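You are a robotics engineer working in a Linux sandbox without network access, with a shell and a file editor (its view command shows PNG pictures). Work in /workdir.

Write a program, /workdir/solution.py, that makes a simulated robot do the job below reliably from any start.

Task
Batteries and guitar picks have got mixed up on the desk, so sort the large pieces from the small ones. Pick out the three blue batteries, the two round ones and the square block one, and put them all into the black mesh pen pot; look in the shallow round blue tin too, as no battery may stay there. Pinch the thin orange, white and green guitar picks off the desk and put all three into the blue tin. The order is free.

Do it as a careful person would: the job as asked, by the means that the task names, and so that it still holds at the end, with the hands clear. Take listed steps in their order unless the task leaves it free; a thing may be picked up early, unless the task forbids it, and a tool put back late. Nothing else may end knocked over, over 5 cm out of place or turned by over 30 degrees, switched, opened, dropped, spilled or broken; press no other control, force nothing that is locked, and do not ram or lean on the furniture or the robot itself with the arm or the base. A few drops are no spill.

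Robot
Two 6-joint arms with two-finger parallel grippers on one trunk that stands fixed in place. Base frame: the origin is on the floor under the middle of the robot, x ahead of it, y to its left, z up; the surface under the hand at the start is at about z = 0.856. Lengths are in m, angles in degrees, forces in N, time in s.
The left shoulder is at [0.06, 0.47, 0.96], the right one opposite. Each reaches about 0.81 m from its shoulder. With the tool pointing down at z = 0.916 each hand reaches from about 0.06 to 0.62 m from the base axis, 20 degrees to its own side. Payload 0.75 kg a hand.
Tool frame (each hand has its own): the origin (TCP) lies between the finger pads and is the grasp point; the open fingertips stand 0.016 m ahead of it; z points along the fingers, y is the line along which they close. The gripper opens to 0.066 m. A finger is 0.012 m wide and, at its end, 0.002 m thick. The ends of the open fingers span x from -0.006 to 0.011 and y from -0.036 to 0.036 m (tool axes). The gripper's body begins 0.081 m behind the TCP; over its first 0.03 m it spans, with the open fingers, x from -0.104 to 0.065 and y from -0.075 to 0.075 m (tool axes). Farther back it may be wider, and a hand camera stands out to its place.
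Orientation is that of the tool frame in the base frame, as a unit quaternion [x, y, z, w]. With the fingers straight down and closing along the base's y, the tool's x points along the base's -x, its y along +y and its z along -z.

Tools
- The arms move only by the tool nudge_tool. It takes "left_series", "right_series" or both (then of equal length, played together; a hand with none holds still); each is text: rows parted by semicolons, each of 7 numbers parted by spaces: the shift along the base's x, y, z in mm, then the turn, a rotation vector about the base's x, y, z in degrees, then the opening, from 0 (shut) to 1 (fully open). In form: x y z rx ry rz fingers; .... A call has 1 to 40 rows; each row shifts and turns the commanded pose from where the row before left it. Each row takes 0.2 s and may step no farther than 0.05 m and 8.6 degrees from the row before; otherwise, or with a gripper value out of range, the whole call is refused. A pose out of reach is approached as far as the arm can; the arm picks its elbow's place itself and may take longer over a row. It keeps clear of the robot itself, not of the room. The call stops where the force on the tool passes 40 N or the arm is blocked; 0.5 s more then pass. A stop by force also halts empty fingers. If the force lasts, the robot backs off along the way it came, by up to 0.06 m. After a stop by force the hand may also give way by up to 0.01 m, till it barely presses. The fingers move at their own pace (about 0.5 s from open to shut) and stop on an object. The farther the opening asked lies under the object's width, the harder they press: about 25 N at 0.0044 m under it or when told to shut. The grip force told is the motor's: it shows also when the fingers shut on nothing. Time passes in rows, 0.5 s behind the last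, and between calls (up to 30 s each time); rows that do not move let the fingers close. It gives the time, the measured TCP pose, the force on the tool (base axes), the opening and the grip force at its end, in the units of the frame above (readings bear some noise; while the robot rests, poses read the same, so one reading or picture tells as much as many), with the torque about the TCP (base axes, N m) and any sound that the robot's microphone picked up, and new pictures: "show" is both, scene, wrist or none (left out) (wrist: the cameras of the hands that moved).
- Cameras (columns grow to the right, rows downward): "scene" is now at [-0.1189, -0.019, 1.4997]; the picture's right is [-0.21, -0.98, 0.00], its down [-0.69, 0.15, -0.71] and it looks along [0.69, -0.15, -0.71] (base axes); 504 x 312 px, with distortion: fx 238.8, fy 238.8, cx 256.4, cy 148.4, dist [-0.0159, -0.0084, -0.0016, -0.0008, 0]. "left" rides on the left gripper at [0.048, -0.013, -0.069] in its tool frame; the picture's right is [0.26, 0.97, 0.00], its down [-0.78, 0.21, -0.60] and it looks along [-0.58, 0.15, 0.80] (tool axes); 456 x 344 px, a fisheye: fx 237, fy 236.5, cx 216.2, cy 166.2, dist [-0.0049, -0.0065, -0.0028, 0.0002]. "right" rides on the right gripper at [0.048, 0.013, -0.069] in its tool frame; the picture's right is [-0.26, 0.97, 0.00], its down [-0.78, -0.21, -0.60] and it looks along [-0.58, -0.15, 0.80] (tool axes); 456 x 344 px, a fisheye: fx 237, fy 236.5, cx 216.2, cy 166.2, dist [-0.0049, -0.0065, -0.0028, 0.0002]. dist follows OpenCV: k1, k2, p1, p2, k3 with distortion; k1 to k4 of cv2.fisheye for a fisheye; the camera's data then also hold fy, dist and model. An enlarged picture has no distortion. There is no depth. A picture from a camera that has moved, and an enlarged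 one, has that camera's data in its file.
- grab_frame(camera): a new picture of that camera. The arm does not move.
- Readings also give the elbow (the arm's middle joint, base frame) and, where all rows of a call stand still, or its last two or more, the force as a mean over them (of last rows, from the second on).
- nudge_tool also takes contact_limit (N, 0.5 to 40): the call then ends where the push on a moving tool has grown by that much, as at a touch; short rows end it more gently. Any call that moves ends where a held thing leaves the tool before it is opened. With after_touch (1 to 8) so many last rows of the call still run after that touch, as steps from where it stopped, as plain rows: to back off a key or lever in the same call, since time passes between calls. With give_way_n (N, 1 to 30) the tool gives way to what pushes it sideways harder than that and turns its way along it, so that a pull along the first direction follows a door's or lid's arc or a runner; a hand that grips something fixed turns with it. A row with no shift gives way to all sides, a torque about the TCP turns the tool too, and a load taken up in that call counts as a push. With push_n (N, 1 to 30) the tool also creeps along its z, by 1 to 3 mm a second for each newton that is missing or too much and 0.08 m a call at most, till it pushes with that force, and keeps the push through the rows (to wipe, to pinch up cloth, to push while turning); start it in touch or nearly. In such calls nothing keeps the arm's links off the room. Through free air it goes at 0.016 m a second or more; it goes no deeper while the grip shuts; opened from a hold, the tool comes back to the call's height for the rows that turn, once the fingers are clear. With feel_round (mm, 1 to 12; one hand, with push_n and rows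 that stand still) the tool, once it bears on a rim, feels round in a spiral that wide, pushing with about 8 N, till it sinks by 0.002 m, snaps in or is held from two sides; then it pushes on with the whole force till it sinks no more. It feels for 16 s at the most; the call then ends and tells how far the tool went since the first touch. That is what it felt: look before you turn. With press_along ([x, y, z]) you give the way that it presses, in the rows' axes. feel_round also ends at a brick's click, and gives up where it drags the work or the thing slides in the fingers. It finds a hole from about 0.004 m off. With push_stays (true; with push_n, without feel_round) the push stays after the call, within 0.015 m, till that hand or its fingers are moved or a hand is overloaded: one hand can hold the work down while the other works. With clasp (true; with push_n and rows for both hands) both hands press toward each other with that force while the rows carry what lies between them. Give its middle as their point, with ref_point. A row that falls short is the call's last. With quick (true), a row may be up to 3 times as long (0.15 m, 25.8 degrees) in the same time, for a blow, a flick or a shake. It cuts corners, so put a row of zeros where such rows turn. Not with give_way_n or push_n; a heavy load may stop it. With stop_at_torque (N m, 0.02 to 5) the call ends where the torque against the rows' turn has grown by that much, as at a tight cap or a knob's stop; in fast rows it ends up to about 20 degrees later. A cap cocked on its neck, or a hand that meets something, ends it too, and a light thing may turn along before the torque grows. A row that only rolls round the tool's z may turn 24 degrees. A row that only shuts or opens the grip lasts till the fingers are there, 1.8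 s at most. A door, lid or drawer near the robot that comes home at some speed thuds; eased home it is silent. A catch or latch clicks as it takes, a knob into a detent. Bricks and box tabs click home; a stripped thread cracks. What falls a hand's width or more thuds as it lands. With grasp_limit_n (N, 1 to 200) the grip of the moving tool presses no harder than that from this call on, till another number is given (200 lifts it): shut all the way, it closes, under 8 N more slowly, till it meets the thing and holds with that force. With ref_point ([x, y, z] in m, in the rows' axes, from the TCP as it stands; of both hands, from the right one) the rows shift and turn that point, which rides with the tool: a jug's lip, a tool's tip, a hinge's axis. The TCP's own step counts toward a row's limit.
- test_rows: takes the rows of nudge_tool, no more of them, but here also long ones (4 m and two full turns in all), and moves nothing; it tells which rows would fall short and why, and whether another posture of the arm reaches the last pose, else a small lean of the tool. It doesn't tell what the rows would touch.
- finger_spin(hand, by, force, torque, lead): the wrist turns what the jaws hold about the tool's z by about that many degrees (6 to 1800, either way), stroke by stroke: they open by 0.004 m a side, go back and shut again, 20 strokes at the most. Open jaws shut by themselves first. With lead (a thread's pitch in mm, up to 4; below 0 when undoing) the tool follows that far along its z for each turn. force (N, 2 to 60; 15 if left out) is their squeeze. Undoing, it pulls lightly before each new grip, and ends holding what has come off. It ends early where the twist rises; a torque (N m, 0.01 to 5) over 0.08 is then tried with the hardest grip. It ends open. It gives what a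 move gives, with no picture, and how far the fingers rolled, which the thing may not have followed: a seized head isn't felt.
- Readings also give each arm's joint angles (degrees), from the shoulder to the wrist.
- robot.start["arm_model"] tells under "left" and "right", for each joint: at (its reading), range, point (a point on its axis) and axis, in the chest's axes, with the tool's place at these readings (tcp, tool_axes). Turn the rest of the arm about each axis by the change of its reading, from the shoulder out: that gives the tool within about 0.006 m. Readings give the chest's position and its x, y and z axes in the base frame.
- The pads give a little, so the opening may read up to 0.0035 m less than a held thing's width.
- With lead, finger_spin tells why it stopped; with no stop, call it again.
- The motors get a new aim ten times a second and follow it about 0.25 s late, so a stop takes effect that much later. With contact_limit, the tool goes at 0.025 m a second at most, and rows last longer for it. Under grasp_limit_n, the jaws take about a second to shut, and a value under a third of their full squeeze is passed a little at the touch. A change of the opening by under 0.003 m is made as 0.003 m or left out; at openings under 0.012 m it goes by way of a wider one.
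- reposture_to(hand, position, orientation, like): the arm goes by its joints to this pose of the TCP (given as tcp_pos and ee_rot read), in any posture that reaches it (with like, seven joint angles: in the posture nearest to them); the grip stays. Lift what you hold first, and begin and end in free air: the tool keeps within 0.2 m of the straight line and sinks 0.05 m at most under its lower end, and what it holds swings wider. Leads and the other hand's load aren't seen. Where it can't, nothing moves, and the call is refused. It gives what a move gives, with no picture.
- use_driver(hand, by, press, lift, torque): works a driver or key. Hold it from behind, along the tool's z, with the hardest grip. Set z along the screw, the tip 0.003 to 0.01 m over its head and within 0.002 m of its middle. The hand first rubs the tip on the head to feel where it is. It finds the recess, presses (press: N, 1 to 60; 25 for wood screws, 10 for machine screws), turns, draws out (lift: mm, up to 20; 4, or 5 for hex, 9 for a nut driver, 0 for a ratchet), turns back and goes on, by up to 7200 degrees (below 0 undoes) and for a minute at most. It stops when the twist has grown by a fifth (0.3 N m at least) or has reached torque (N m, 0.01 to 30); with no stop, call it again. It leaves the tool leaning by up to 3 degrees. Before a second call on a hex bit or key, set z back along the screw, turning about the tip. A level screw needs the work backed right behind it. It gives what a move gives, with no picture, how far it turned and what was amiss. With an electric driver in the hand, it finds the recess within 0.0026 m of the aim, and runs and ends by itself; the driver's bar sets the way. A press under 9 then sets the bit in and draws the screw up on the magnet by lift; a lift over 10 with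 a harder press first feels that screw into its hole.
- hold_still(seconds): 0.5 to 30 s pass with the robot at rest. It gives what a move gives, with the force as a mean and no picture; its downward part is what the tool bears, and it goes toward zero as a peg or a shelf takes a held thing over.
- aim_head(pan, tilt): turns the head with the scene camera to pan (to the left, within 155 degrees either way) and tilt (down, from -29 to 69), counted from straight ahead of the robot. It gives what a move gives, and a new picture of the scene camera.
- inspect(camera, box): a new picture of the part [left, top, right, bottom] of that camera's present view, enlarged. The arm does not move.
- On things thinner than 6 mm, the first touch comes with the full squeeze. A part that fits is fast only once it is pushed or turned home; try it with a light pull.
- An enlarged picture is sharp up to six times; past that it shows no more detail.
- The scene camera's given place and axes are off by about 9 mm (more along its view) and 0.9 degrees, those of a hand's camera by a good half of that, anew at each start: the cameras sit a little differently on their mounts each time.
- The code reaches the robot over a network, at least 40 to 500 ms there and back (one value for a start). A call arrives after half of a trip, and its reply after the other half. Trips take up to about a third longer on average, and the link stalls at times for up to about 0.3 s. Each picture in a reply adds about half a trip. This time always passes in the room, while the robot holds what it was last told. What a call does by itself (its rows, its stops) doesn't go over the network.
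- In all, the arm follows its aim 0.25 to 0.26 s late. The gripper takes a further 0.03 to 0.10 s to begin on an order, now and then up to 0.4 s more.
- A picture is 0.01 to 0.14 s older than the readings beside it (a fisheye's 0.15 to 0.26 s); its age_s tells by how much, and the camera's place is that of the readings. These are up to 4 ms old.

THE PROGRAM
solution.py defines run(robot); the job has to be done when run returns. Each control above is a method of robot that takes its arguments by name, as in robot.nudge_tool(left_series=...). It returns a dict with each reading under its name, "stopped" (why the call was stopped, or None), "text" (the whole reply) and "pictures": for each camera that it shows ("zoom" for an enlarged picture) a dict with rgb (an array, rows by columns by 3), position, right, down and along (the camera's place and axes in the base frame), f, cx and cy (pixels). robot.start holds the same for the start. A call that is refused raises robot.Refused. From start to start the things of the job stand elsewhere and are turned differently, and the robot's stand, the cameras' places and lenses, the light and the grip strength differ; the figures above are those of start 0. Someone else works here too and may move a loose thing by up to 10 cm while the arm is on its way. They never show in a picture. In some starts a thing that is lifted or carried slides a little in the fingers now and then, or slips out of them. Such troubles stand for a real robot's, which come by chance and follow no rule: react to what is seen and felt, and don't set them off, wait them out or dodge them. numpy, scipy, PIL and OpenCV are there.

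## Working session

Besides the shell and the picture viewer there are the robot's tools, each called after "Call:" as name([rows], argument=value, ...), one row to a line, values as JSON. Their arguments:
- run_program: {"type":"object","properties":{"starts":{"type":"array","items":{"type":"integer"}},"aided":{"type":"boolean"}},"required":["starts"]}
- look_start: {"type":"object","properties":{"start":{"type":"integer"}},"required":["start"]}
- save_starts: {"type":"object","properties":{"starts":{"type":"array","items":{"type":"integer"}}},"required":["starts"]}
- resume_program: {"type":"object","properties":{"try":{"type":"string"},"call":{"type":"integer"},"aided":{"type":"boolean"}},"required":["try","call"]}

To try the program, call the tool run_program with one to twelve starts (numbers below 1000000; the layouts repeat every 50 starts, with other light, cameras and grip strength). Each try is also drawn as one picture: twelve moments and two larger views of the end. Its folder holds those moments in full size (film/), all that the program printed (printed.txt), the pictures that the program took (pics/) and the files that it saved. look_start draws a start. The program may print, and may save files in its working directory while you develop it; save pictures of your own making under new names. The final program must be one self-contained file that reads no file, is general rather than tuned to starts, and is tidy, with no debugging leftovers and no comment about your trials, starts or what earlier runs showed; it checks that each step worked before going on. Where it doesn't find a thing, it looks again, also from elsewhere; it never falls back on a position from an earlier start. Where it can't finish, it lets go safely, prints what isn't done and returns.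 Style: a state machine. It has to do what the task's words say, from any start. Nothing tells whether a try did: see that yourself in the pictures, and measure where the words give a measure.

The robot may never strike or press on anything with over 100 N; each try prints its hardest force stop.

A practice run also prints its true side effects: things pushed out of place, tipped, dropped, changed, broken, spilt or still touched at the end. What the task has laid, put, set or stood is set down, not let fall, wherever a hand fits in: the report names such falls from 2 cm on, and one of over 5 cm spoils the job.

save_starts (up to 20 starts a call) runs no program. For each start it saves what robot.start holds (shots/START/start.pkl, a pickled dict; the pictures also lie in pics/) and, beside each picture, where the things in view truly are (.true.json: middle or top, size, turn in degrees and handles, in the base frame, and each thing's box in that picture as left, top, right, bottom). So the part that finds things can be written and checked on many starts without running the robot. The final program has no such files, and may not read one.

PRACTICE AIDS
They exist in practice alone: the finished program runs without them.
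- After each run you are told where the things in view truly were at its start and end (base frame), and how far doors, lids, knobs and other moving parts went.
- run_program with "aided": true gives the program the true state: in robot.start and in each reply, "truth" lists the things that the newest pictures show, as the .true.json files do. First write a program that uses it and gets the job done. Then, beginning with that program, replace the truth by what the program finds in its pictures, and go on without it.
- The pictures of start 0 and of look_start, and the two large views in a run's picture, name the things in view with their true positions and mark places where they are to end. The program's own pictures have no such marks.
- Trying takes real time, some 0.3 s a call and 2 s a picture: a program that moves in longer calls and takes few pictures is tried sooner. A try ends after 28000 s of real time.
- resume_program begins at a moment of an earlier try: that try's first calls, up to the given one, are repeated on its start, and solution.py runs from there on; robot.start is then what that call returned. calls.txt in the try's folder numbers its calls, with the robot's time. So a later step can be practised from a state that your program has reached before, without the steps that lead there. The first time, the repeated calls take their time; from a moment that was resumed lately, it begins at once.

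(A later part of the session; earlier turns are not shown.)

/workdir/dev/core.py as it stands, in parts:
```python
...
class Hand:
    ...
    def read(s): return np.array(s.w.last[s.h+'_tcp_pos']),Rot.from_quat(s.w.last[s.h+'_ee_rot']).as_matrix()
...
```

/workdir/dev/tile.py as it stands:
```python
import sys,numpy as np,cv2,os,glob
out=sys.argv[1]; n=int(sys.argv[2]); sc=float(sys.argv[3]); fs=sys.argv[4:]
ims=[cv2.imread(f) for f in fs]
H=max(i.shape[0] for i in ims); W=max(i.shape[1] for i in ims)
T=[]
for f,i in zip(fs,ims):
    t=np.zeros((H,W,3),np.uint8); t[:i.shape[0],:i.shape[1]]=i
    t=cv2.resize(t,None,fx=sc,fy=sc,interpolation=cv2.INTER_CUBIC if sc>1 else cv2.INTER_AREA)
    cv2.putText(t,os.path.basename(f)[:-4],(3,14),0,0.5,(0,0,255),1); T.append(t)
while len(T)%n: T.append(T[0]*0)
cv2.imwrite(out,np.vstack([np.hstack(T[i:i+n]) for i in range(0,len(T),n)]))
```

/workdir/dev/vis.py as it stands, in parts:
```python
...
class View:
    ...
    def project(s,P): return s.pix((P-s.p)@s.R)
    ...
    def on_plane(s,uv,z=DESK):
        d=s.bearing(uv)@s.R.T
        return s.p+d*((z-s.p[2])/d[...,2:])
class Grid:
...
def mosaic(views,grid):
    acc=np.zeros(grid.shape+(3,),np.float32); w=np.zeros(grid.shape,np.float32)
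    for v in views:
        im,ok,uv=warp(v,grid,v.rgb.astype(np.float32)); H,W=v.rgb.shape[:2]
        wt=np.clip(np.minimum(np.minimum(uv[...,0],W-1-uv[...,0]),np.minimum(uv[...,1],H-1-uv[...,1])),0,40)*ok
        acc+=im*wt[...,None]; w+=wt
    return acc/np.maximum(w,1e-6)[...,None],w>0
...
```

View /workdir/dev/t.png

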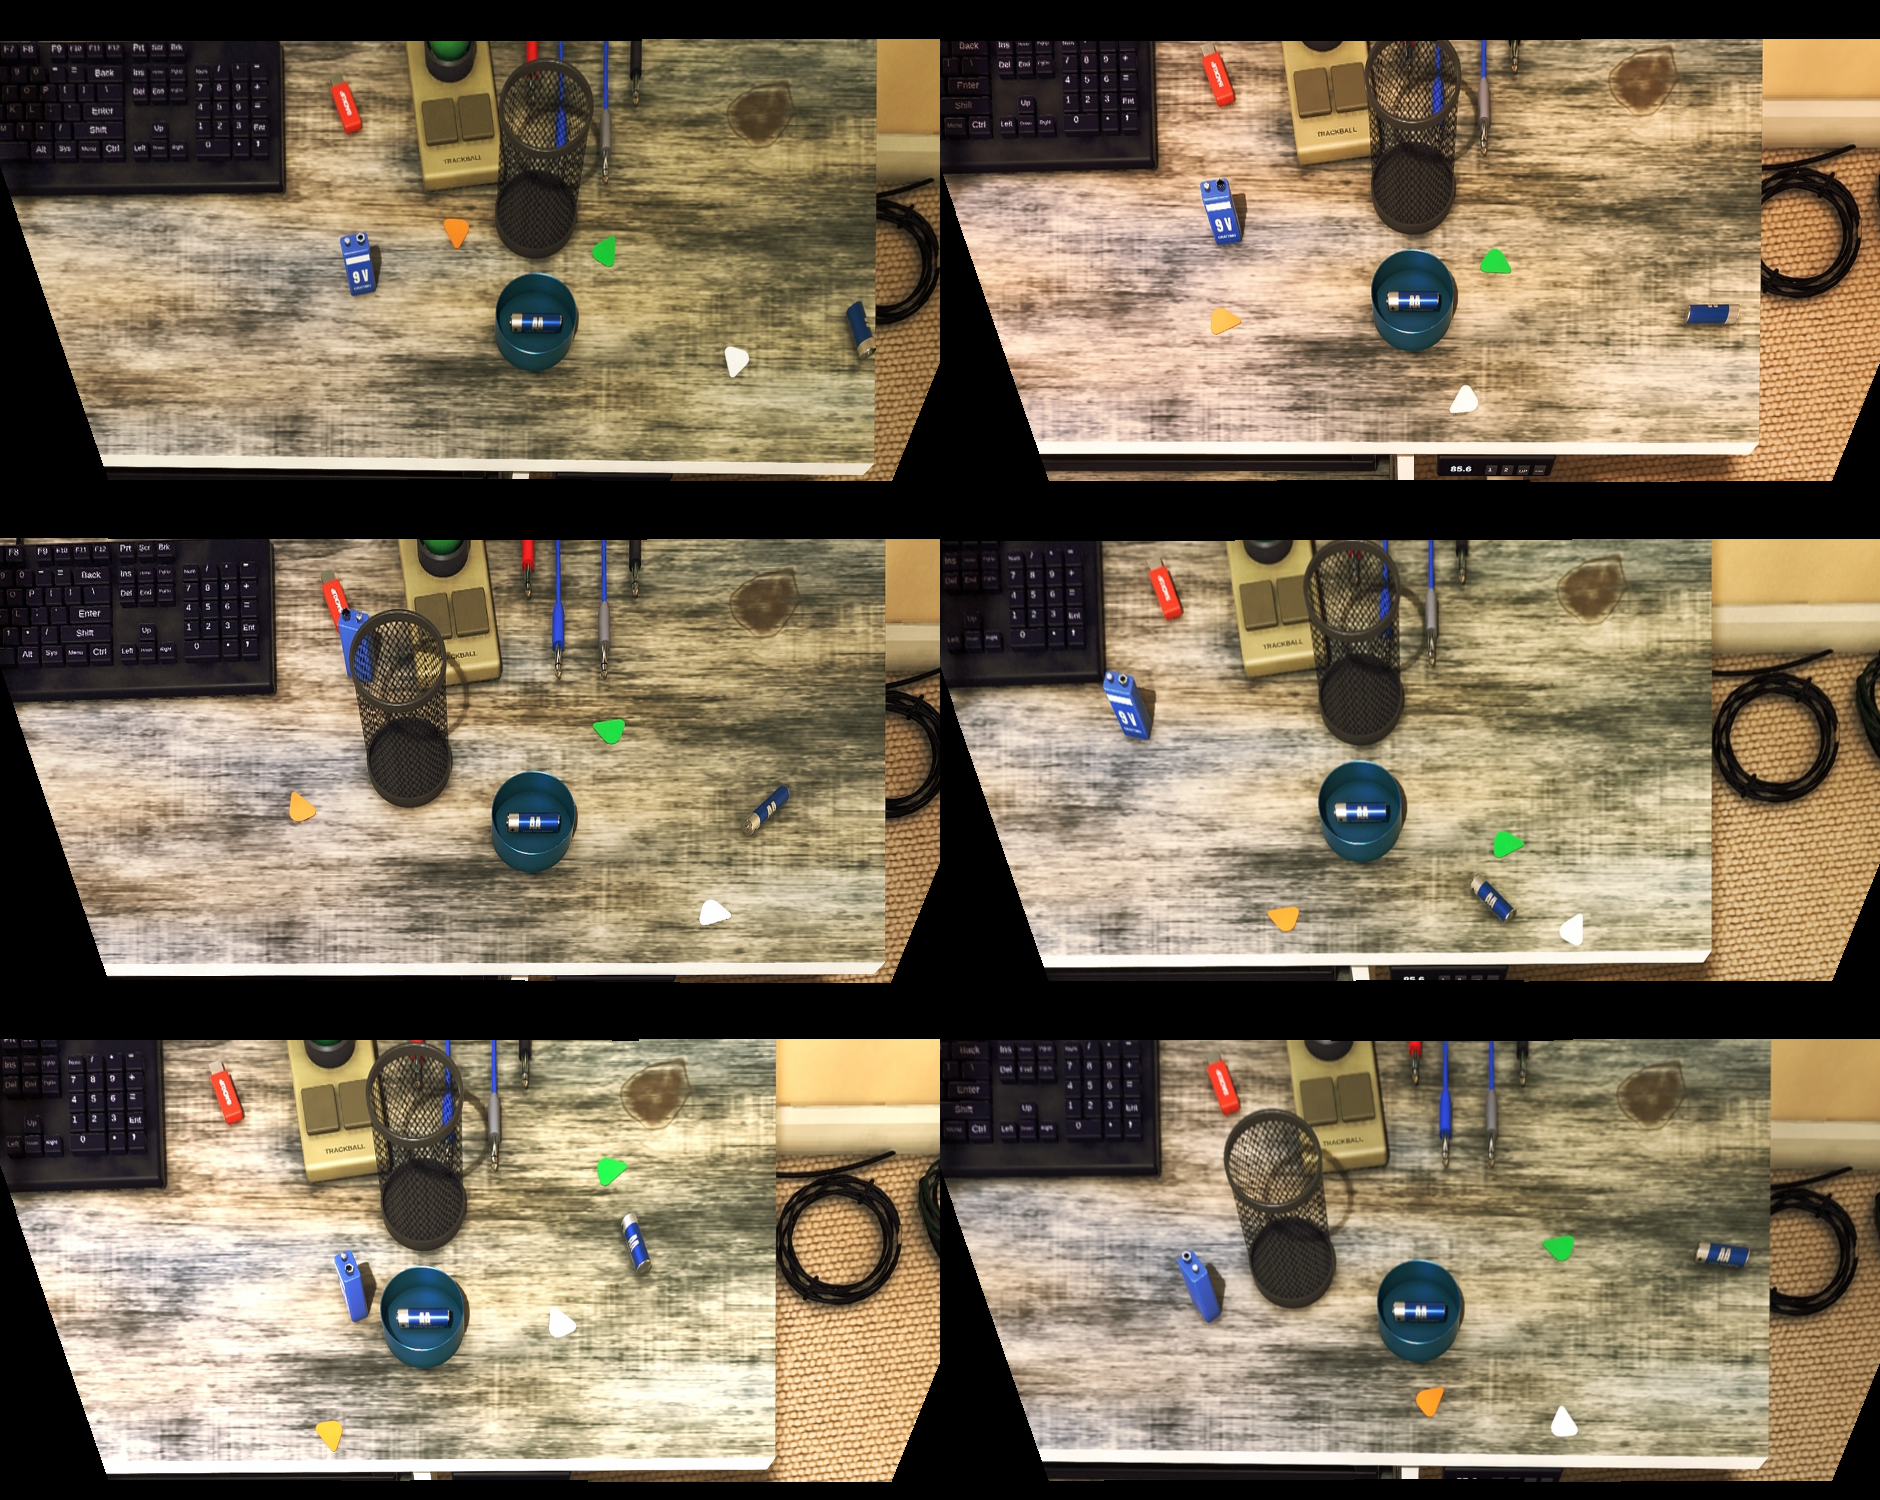

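```bash
cd /workdir && python dev/tile.py dev/t.png 4 1 $(for s in 1 2 4 5 6 7; do echo runs/009_start$s/pics/0{15_left,16_right}.png; done) runs/009_start{1,6}/pics/0{26_left,41_right}.png && python - <<'E'
import json
for t in json.load(open('shots/0/pics/000_scene.true.json'))['things']: print(t)
E
```

```text
[ WARN:0@0.017] global loadsave.cpp:275 findDecoder imread_('runs/009_start2/pics/015_left.png'): can't open/read file: check file path/integrity
[ WARN:0@0.017] global loadsave.cpp:275 findDecoder imread_('runs/009_start2/pics/016_right.png'): can't open/read file: check file path/integrity
[ WARN:0@0.017] global loadsave.cpp:275 findDecoder imread_('runs/009_start4/pics/015_left.png'): can't open/read file: check file path/integrity
[ WARN:0@0.017] global loadsave.cpp:275 findDecoder imread_('runs/009_start4/pics/016_right.png'): can't open/read file: check file path/integrity
[ WARN:0@0.017] global loadsave.cpp:275 findDecoder imread_('runs/009_start5/pics/015_left.png'): can't open/read file: check file path/integrity
[ WARN:0@0.017] global loadsave.cpp:275 findDecoder imread_('runs/009_start5/pics/016_right.png'): can't open/read file: check file path/integrity
[ WARN:0@0.017] global loadsave.cpp:275 findDecoder imread_('runs/009_start6/pics/015_left.png'): can't open/read file: check file path/integrity
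[ WARN:0@0.017] global loadsave.cpp:275 findDecoder imread_('runs/009_start6/pics/016_right.png'): can't open/read file: check file path/integrity
[ WARN:0@0.017] global loadsave.cpp:275 findDecoder imread_('runs/009_start7/pics/015_left.png'): can't open/read file: check file path/integrity
[ WARN:0@0.017] global loadsave.cpp:275 findDecoder imread_('runs/009_start7/pics/016_right.png'): can't open/read file: check file path/integrity
[ WARN:0@0.026] global loadsave.cpp:275 findDecoder imread_('runs/009_start6/pics/026_left.png'): can't open/read file: check file path/integrity
[ WARN:0@0.026] global loadsave.cpp:275 findDecoder imread_('runs/009_start6/pics/041_right.png'): can't open/read file: check file path/integrity
Traceback (most recent call last):
  File "/workdir/dev/tile.py", line 4, in <module>
    H=max(i.shape[0] for i in ims); W=max(i.shape[1] for i in ims)
  File "/workdir/dev/tile.py", line 4, in <genexpr>
    H=max(i.shape[0] for i in ims); W=max(i.shape[1] for i in ims)
          ^^^^^^^
AttributeError: 'NoneType' object has no attribute 'shape'
```

View /workdir/dev/t.png

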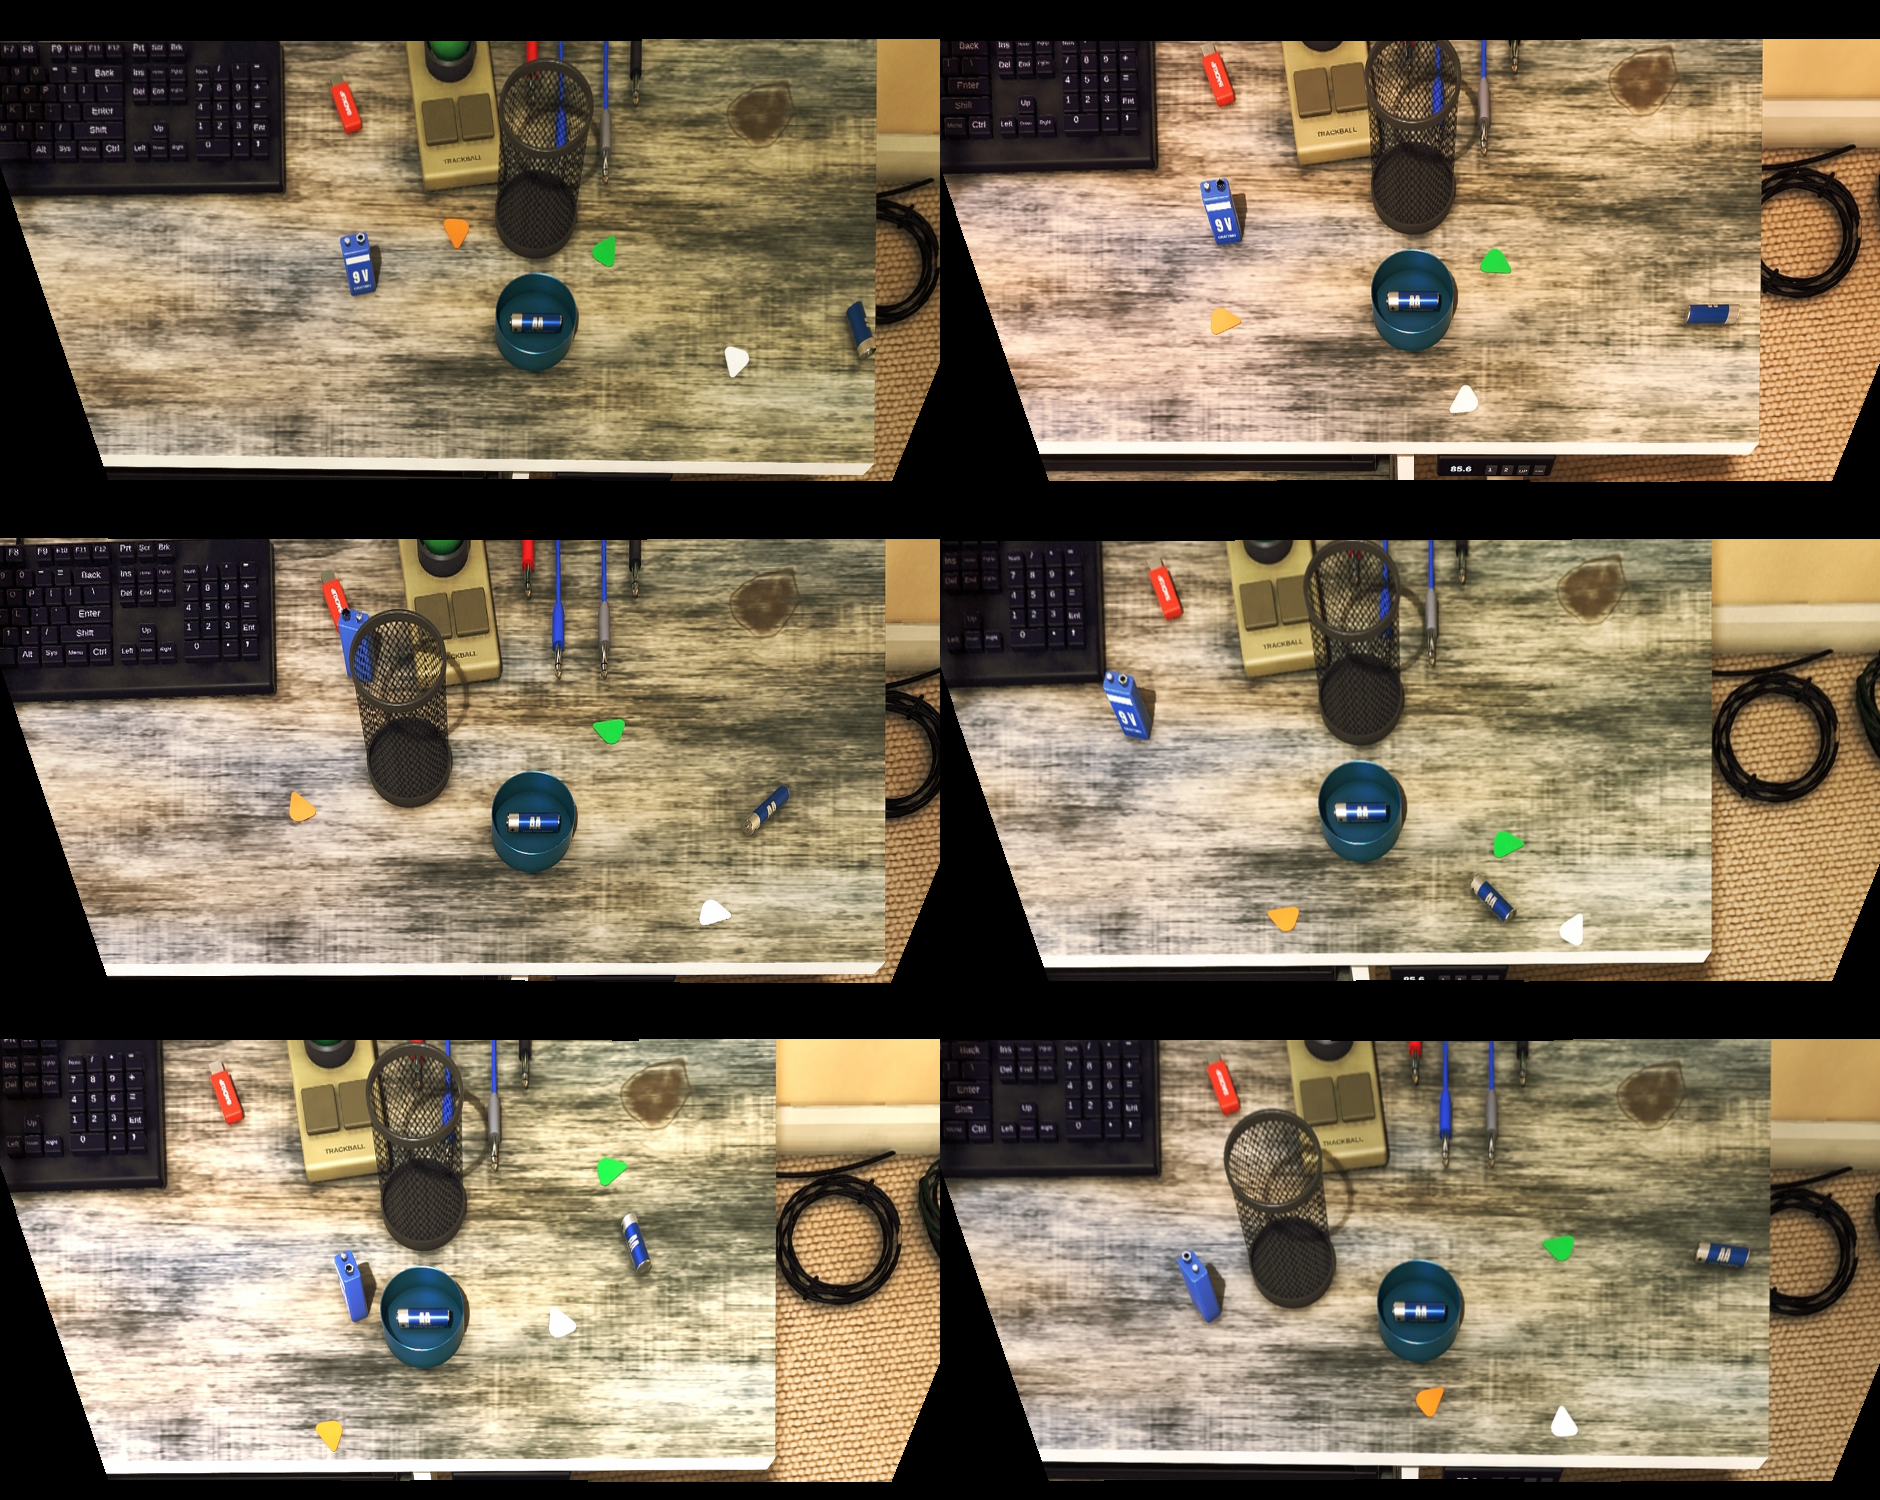

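```bash
cd /workdir && cat > dev/m2.py <<'E'
import sys,pickle,json; exec(open('dev/vis.py').read())
ims=[]
for s in (1,2,4,5,6,7):
    L=pickle.load(open(f'runs/009_start{s}/log.pkl','rb'))
    print('start',s,[(t['name'],np.round(t.get('middle',t.get('top')),3).tolist()) for t in json.load(open(f'shots/{s}/pics/000_scene.true.json'))['things'] if 'aa' in t['name']])
    prev=None
    for r in L:
        if r['truth']:
            cur=[(np.round(t.get('middle',t.get('top')),3).tolist()) for t in r['truth'] if 'aa' in t['name'] and abs(t['middle'][1])>0.06]
            if cur and cur!=prev: print('  ',r['tag'],r['time'],cur); prev=cur
    W=[p['rgb'] for r in L for k,p in r['pictures'].items() if k in('left','right')]
    ims+=W[:2]+([W[5],W[7]] if s in (1,6) else [])
print([t for t in L[-1]['truth'] or L[3]['truth']])
cv2.imwrite('dev/t.png',np.vstack([np.hstack(ims[i:i+4]) for i in (0,4,8,12)])[...,::-1])
E
python dev/m2.py
```

```text
Traceback (most recent call last):
  File "/workdir/dev/m2.py", line 5, in <module>
    print('start',s,[(t['name'],np.round(t.get('middle',t.get('top')),3).tolist()) for t in json.load(open(f'shots/{s}/pics/000_scene.true.json'))['things'] if 'aa' in t['name']])
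                                ~~~~~~~~^^^^^^^^^^^^^^^^^^^^^^^^^^^^^^^^
TypeError: unsupported operand type(s) for *: 'NoneType' and 'float'
```

View /workdir/dev/t.png

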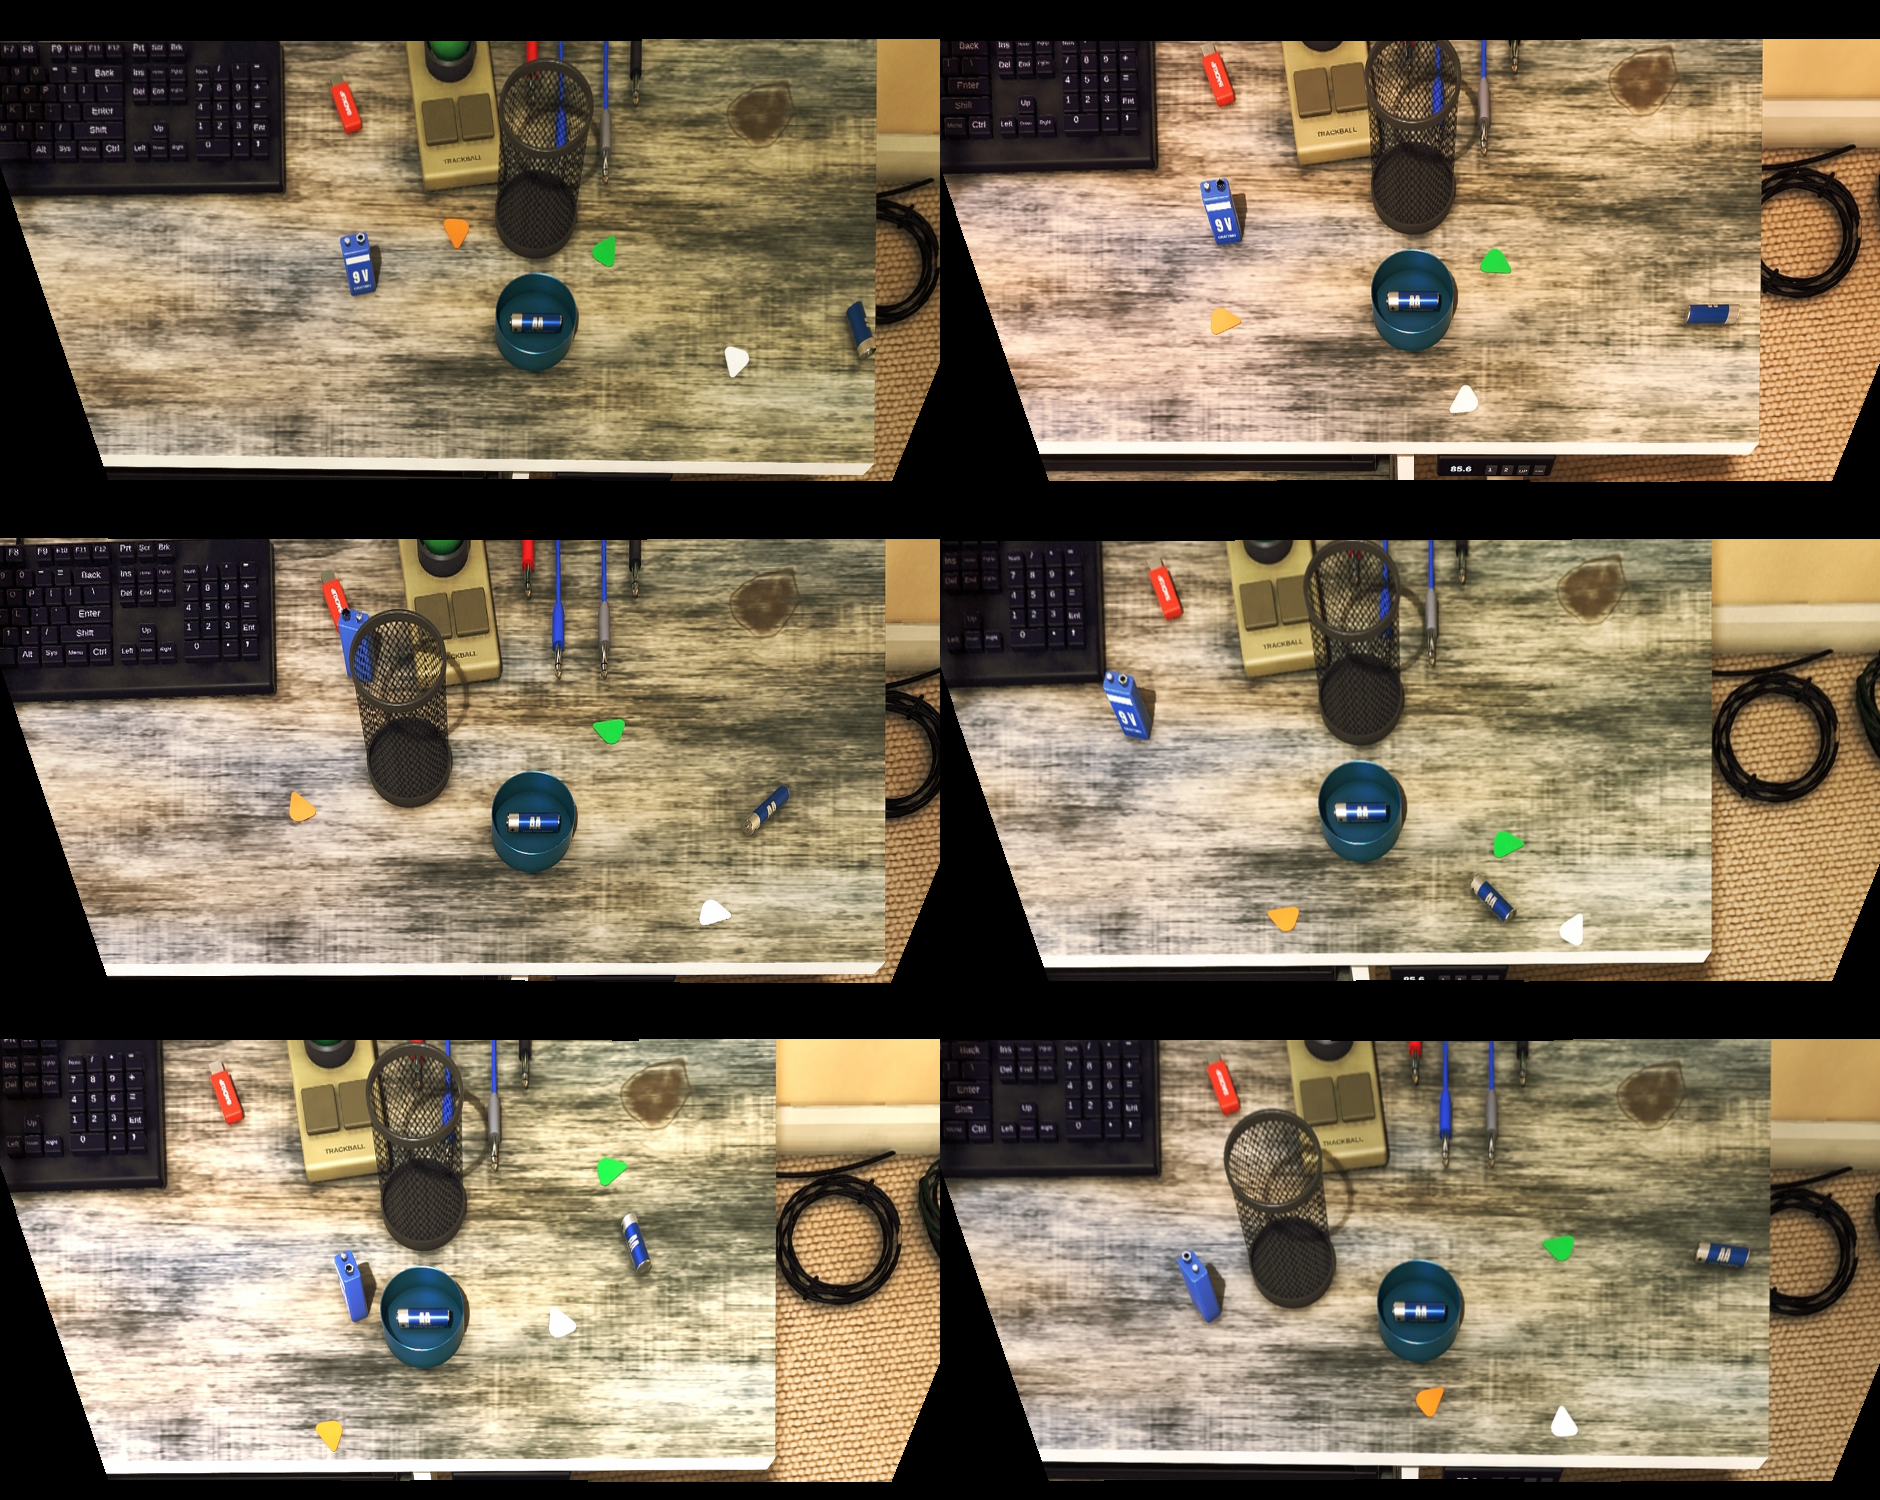

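```bash
cd /workdir && python - <<'E'
import json,pickle
for t in json.load(open('shots/0/pics/000_scene.true.json'))['things']: print(t)
L=pickle.load(open('runs/009_start1/log.pkl','rb')); print(L[3]['truth'][:2])
E
```

```text
{'name': 'aa battery', 'centre': [0.43, 0.0, 0.867], 'size': [0.05, 0.014, 0.015], 'yaw': -90.0, 'tilt': 0, 'foot_top_z': [0.86, 0.874], 'box': [204, 169, 220, 175]}
{'name': 'pen pot', 'centre': [0.545, 0.0, 0.905], 'size': [0.08, 0.08, 0.098], 'yaw': -90.0, 'tilt': 0, 'foot_top_z': [0.856, 0.954], 'box': [194, 124, 220, 158]}
{'name': 'aa battery', 'centre': [0.591, -0.163, 0.863], 'size': [0.05, 0.014, 0.015], 'yaw': 68.0, 'tilt': 0, 'foot_top_z': [0.856, 0.87], 'box': [243, 133, 256, 138]}
{'name': 'block battery', 'centre': [0.429, 0.226, 0.88], 'size': [0.026, 0.018, 0.048], 'yaw': 32.0, 'tilt': 0, 'foot_top_z': [0.856, 0.904], 'box': [135, 172, 148, 188]}
{'name': 'guitar pick', 'centre': [0.41, 0.142, 0.857], 'size': [0.026, 0.03, 0.001], 'yaw': 144.0, 'tilt': 0, 'foot_top_z': [0.856, 0.857], 'box': [166, 182, 176, 189]}
{'name': 'pick tin', 'centre': [0.43, 0.0, 0.867], 'size': [0.08, 0.08, 0.022], 'yaw': -90.0, 'tilt': 0, 'foot_top_z': [0.856, 0.878], 'box': [200, 161, 224, 183]}
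{'name': 'guitar pick', 'centre': [0.374, -0.119, 0.857], 'size': [0.026, 0.03, 0.001], 'yaw': 153.0, 'tilt': 0, 'foot_top_z': [0.856, 0.857], 'box': [245, 178, 254, 184]}
{'name': 'guitar pick', 'centre': [0.423, -0.235, 0.857], 'size': [0.026, 0.03, 0.001], 'yaw': 34.0, 'tilt': 0, 'foot_top_z': [0.856, 0.857], 'box': [274, 163, 282, 169]}
{'name': 'patch cable plug', 'centre': [0.613, -0.07, 0.862], 'size': [0.07, 0.012, 0.012], 'yaw': 180.0, 'tilt': 0, 'foot_top_z': [0.856, 0.868], 'box': [224, 129, 228, 142]}
{'name': 'left click button', 'centre': [0.621, 0.097, 0.876], 'handles': [[0.621, 0.097, 0.879]], 'moves': 'slides', 'axis': [0.0, 0.0, -1.0], 'now': -0.0, 'shut_open': [0.0, 0.001], 'box': [178, 133, 188, 142]}
{'name': 'right click button', 'centre': [0.626, 0.061, 0.876], 'handles': [[0.626, 0.061, 0.879]], 'moves': 'slides', 'axis': [0.0, 0.0, -1.0], 'now': -0.0, 'shut_open': [0.0, 0.001], 'box': [187, 131, 196, 139]}
[{'name': 'aa battery', 'centre': [0.43, -0.05, 0.867], 'size': [0.05, 0.014, 0.015], 'yaw': -90.0, 'tilt': 0, 'foot_top_z': [0.86, 0.874]}, {'name': 'pen pot', 'centre': [0.545, -0.05, 0.905], 'size': [0.08, 0.08, 0.098], 'yaw': -90.0, 'tilt': 0, 'foot_top_z': [0.856, 0.954]}]
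```

```bash
cd /workdir && cat > dev/m2.py <<'E'
import sys,pickle,json; exec(open('dev/vis.py').read())
ims=[]
for s in (1,2,4,5,6,7):
    L=pickle.load(open(f'runs/009_start{s}/log.pkl','rb'))
    print('start',s,[(t['centre'],t['yaw']) for t in json.load(open(f'shots/{s}/pics/000_scene.true.json'))['things'] if 'aa' in t['name']])
    prev=None
    for r in L:
        if r['truth']:
            cur=[(t['centre'],t['yaw']) for t in r['truth'] if 'aa' in t['name'] and abs(t['centre'][1])>0.06]
            if cur and cur!=prev: print('  ',r['tag'],r['time'],cur); prev=cur
    W=[p['rgb'] for r in L for k,p in r['pictures'].items() if k in('left','right')]
    ims+=W[:2]+([W[5],W[7]] if s in (1,6) else [])
cv2.imwrite('dev/t.png',np.vstack([np.hstack(ims[i:i+4]) for i in (0,4,8,12)])[...,::-1])
E
python dev/m2.py
```

```text
start 1 [([0.43, -0.05, 0.867], -90.0), ([0.429, -0.379, 0.863], 18.0)]
    1.0 [([0.429, -0.379, 0.863], 18.0)]
start 2 [([0.43, 0.0, 0.867], -90.0), ([0.421, -0.296, 0.863], 91.0)]
    3.2 [([0.421, -0.296, 0.863], 91.0)]
start 4 [([0.43, -0.05, 0.867], -90.0), ([0.443, -0.276, 0.863], -47.0)]
    3.4 [([0.443, -0.276, 0.863], -47.0)]
start 5 [([0.43, 0.05, 0.867], -90.0), ([0.348, -0.079, 0.863], -136.0)]
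    3.0 [([0.348, -0.079, 0.863], -136.0)]
start 6 [([0.43, 0.05, 0.867], -90.0), ([0.504, -0.158, 0.863], -162.0)]
    3.0 [([0.504, -0.158, 0.863], -162.0)]
start 7 [([0.43, 0.0, 0.867], -90.0), ([0.493, -0.295, 0.863], -97.0)]
    3.4 [([0.493, -0.295, 0.863], -97.0)]
```

View /workdir/dev/t.png

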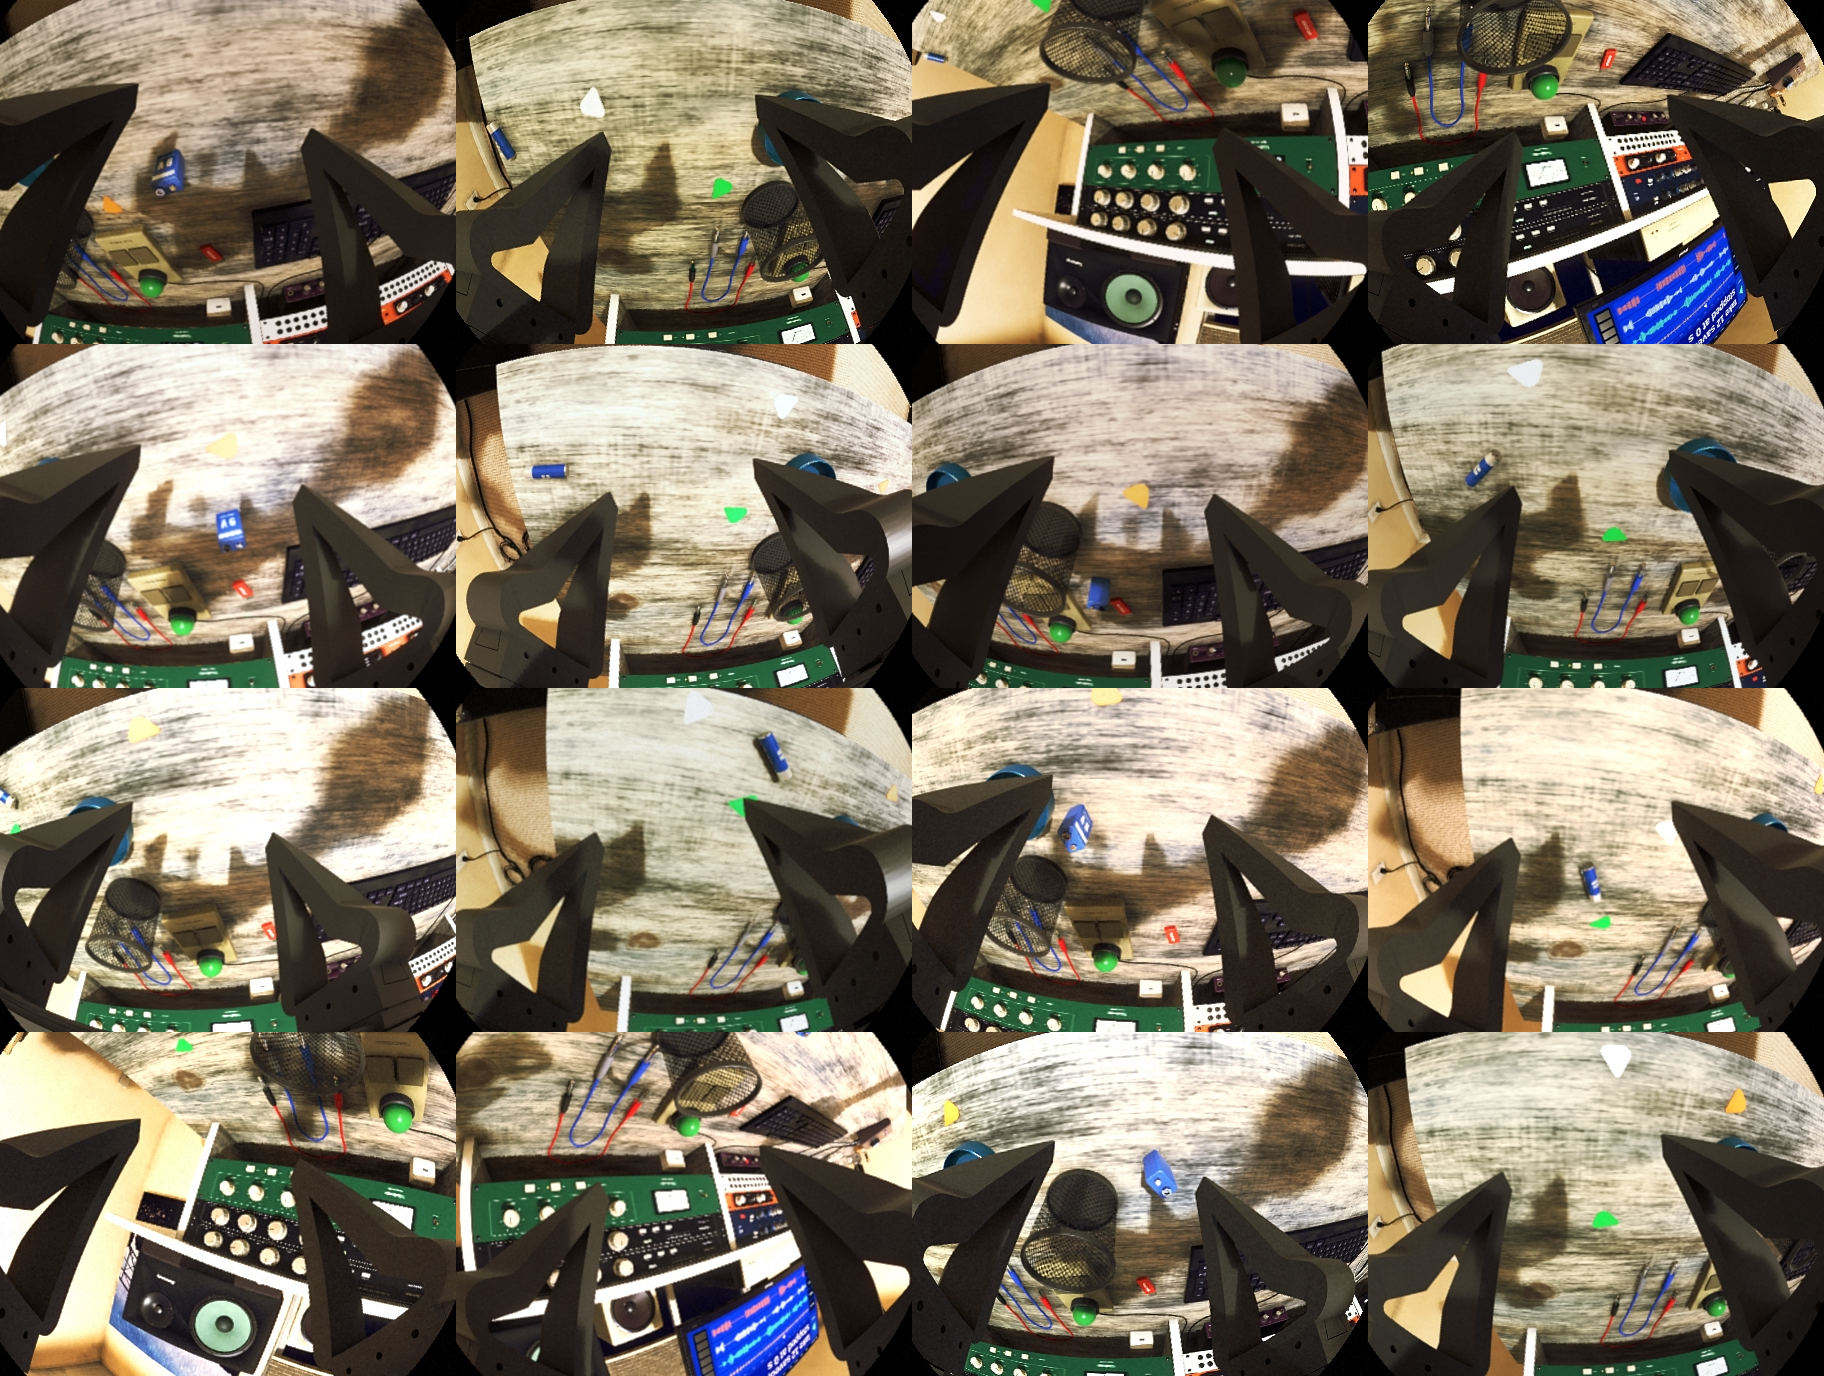

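```bash
cd /workdir && cat > dev/m3.py <<'E'
import sys,pickle,json; exec(open('dev/vis.py').read())
rows=[]
for s in (1,2,4,5,6,7):
    L=pickle.load(open(f'runs/009_start{s}/log.pkl','rb'))
    T=[View(r['pictures']['zoom']) for r in L if r['tag']=='survey']
    tr=json.load(open(f'shots/{s}/pics/000_scene.true.json'))['things']
    ims=[]
    for t in tr:
        if 'batt' in t['name']:
            c=T[0].on_plane(T[0].project(np.array(t['centre'])))
            M,ok=mosaic(T,Grid(c[0]-0.05,c[0]+0.05,c[1]-0.05,c[1]+0.05,0.00033333)); ims.append(M[::-1,::-1,::-1].astype(np.uint8)[:300,:300])
    while len(ims)<3: ims.append(ims[0]*0)
    rows.append(np.vstack(ims))
cv2.imwrite('dev/t.png',np.hstack(rows)); print(T[0].rgb.shape,T[0].f)
E
python dev/m3.py
```

```text
(313, 504, 3) [1205.4 1205.4]
```

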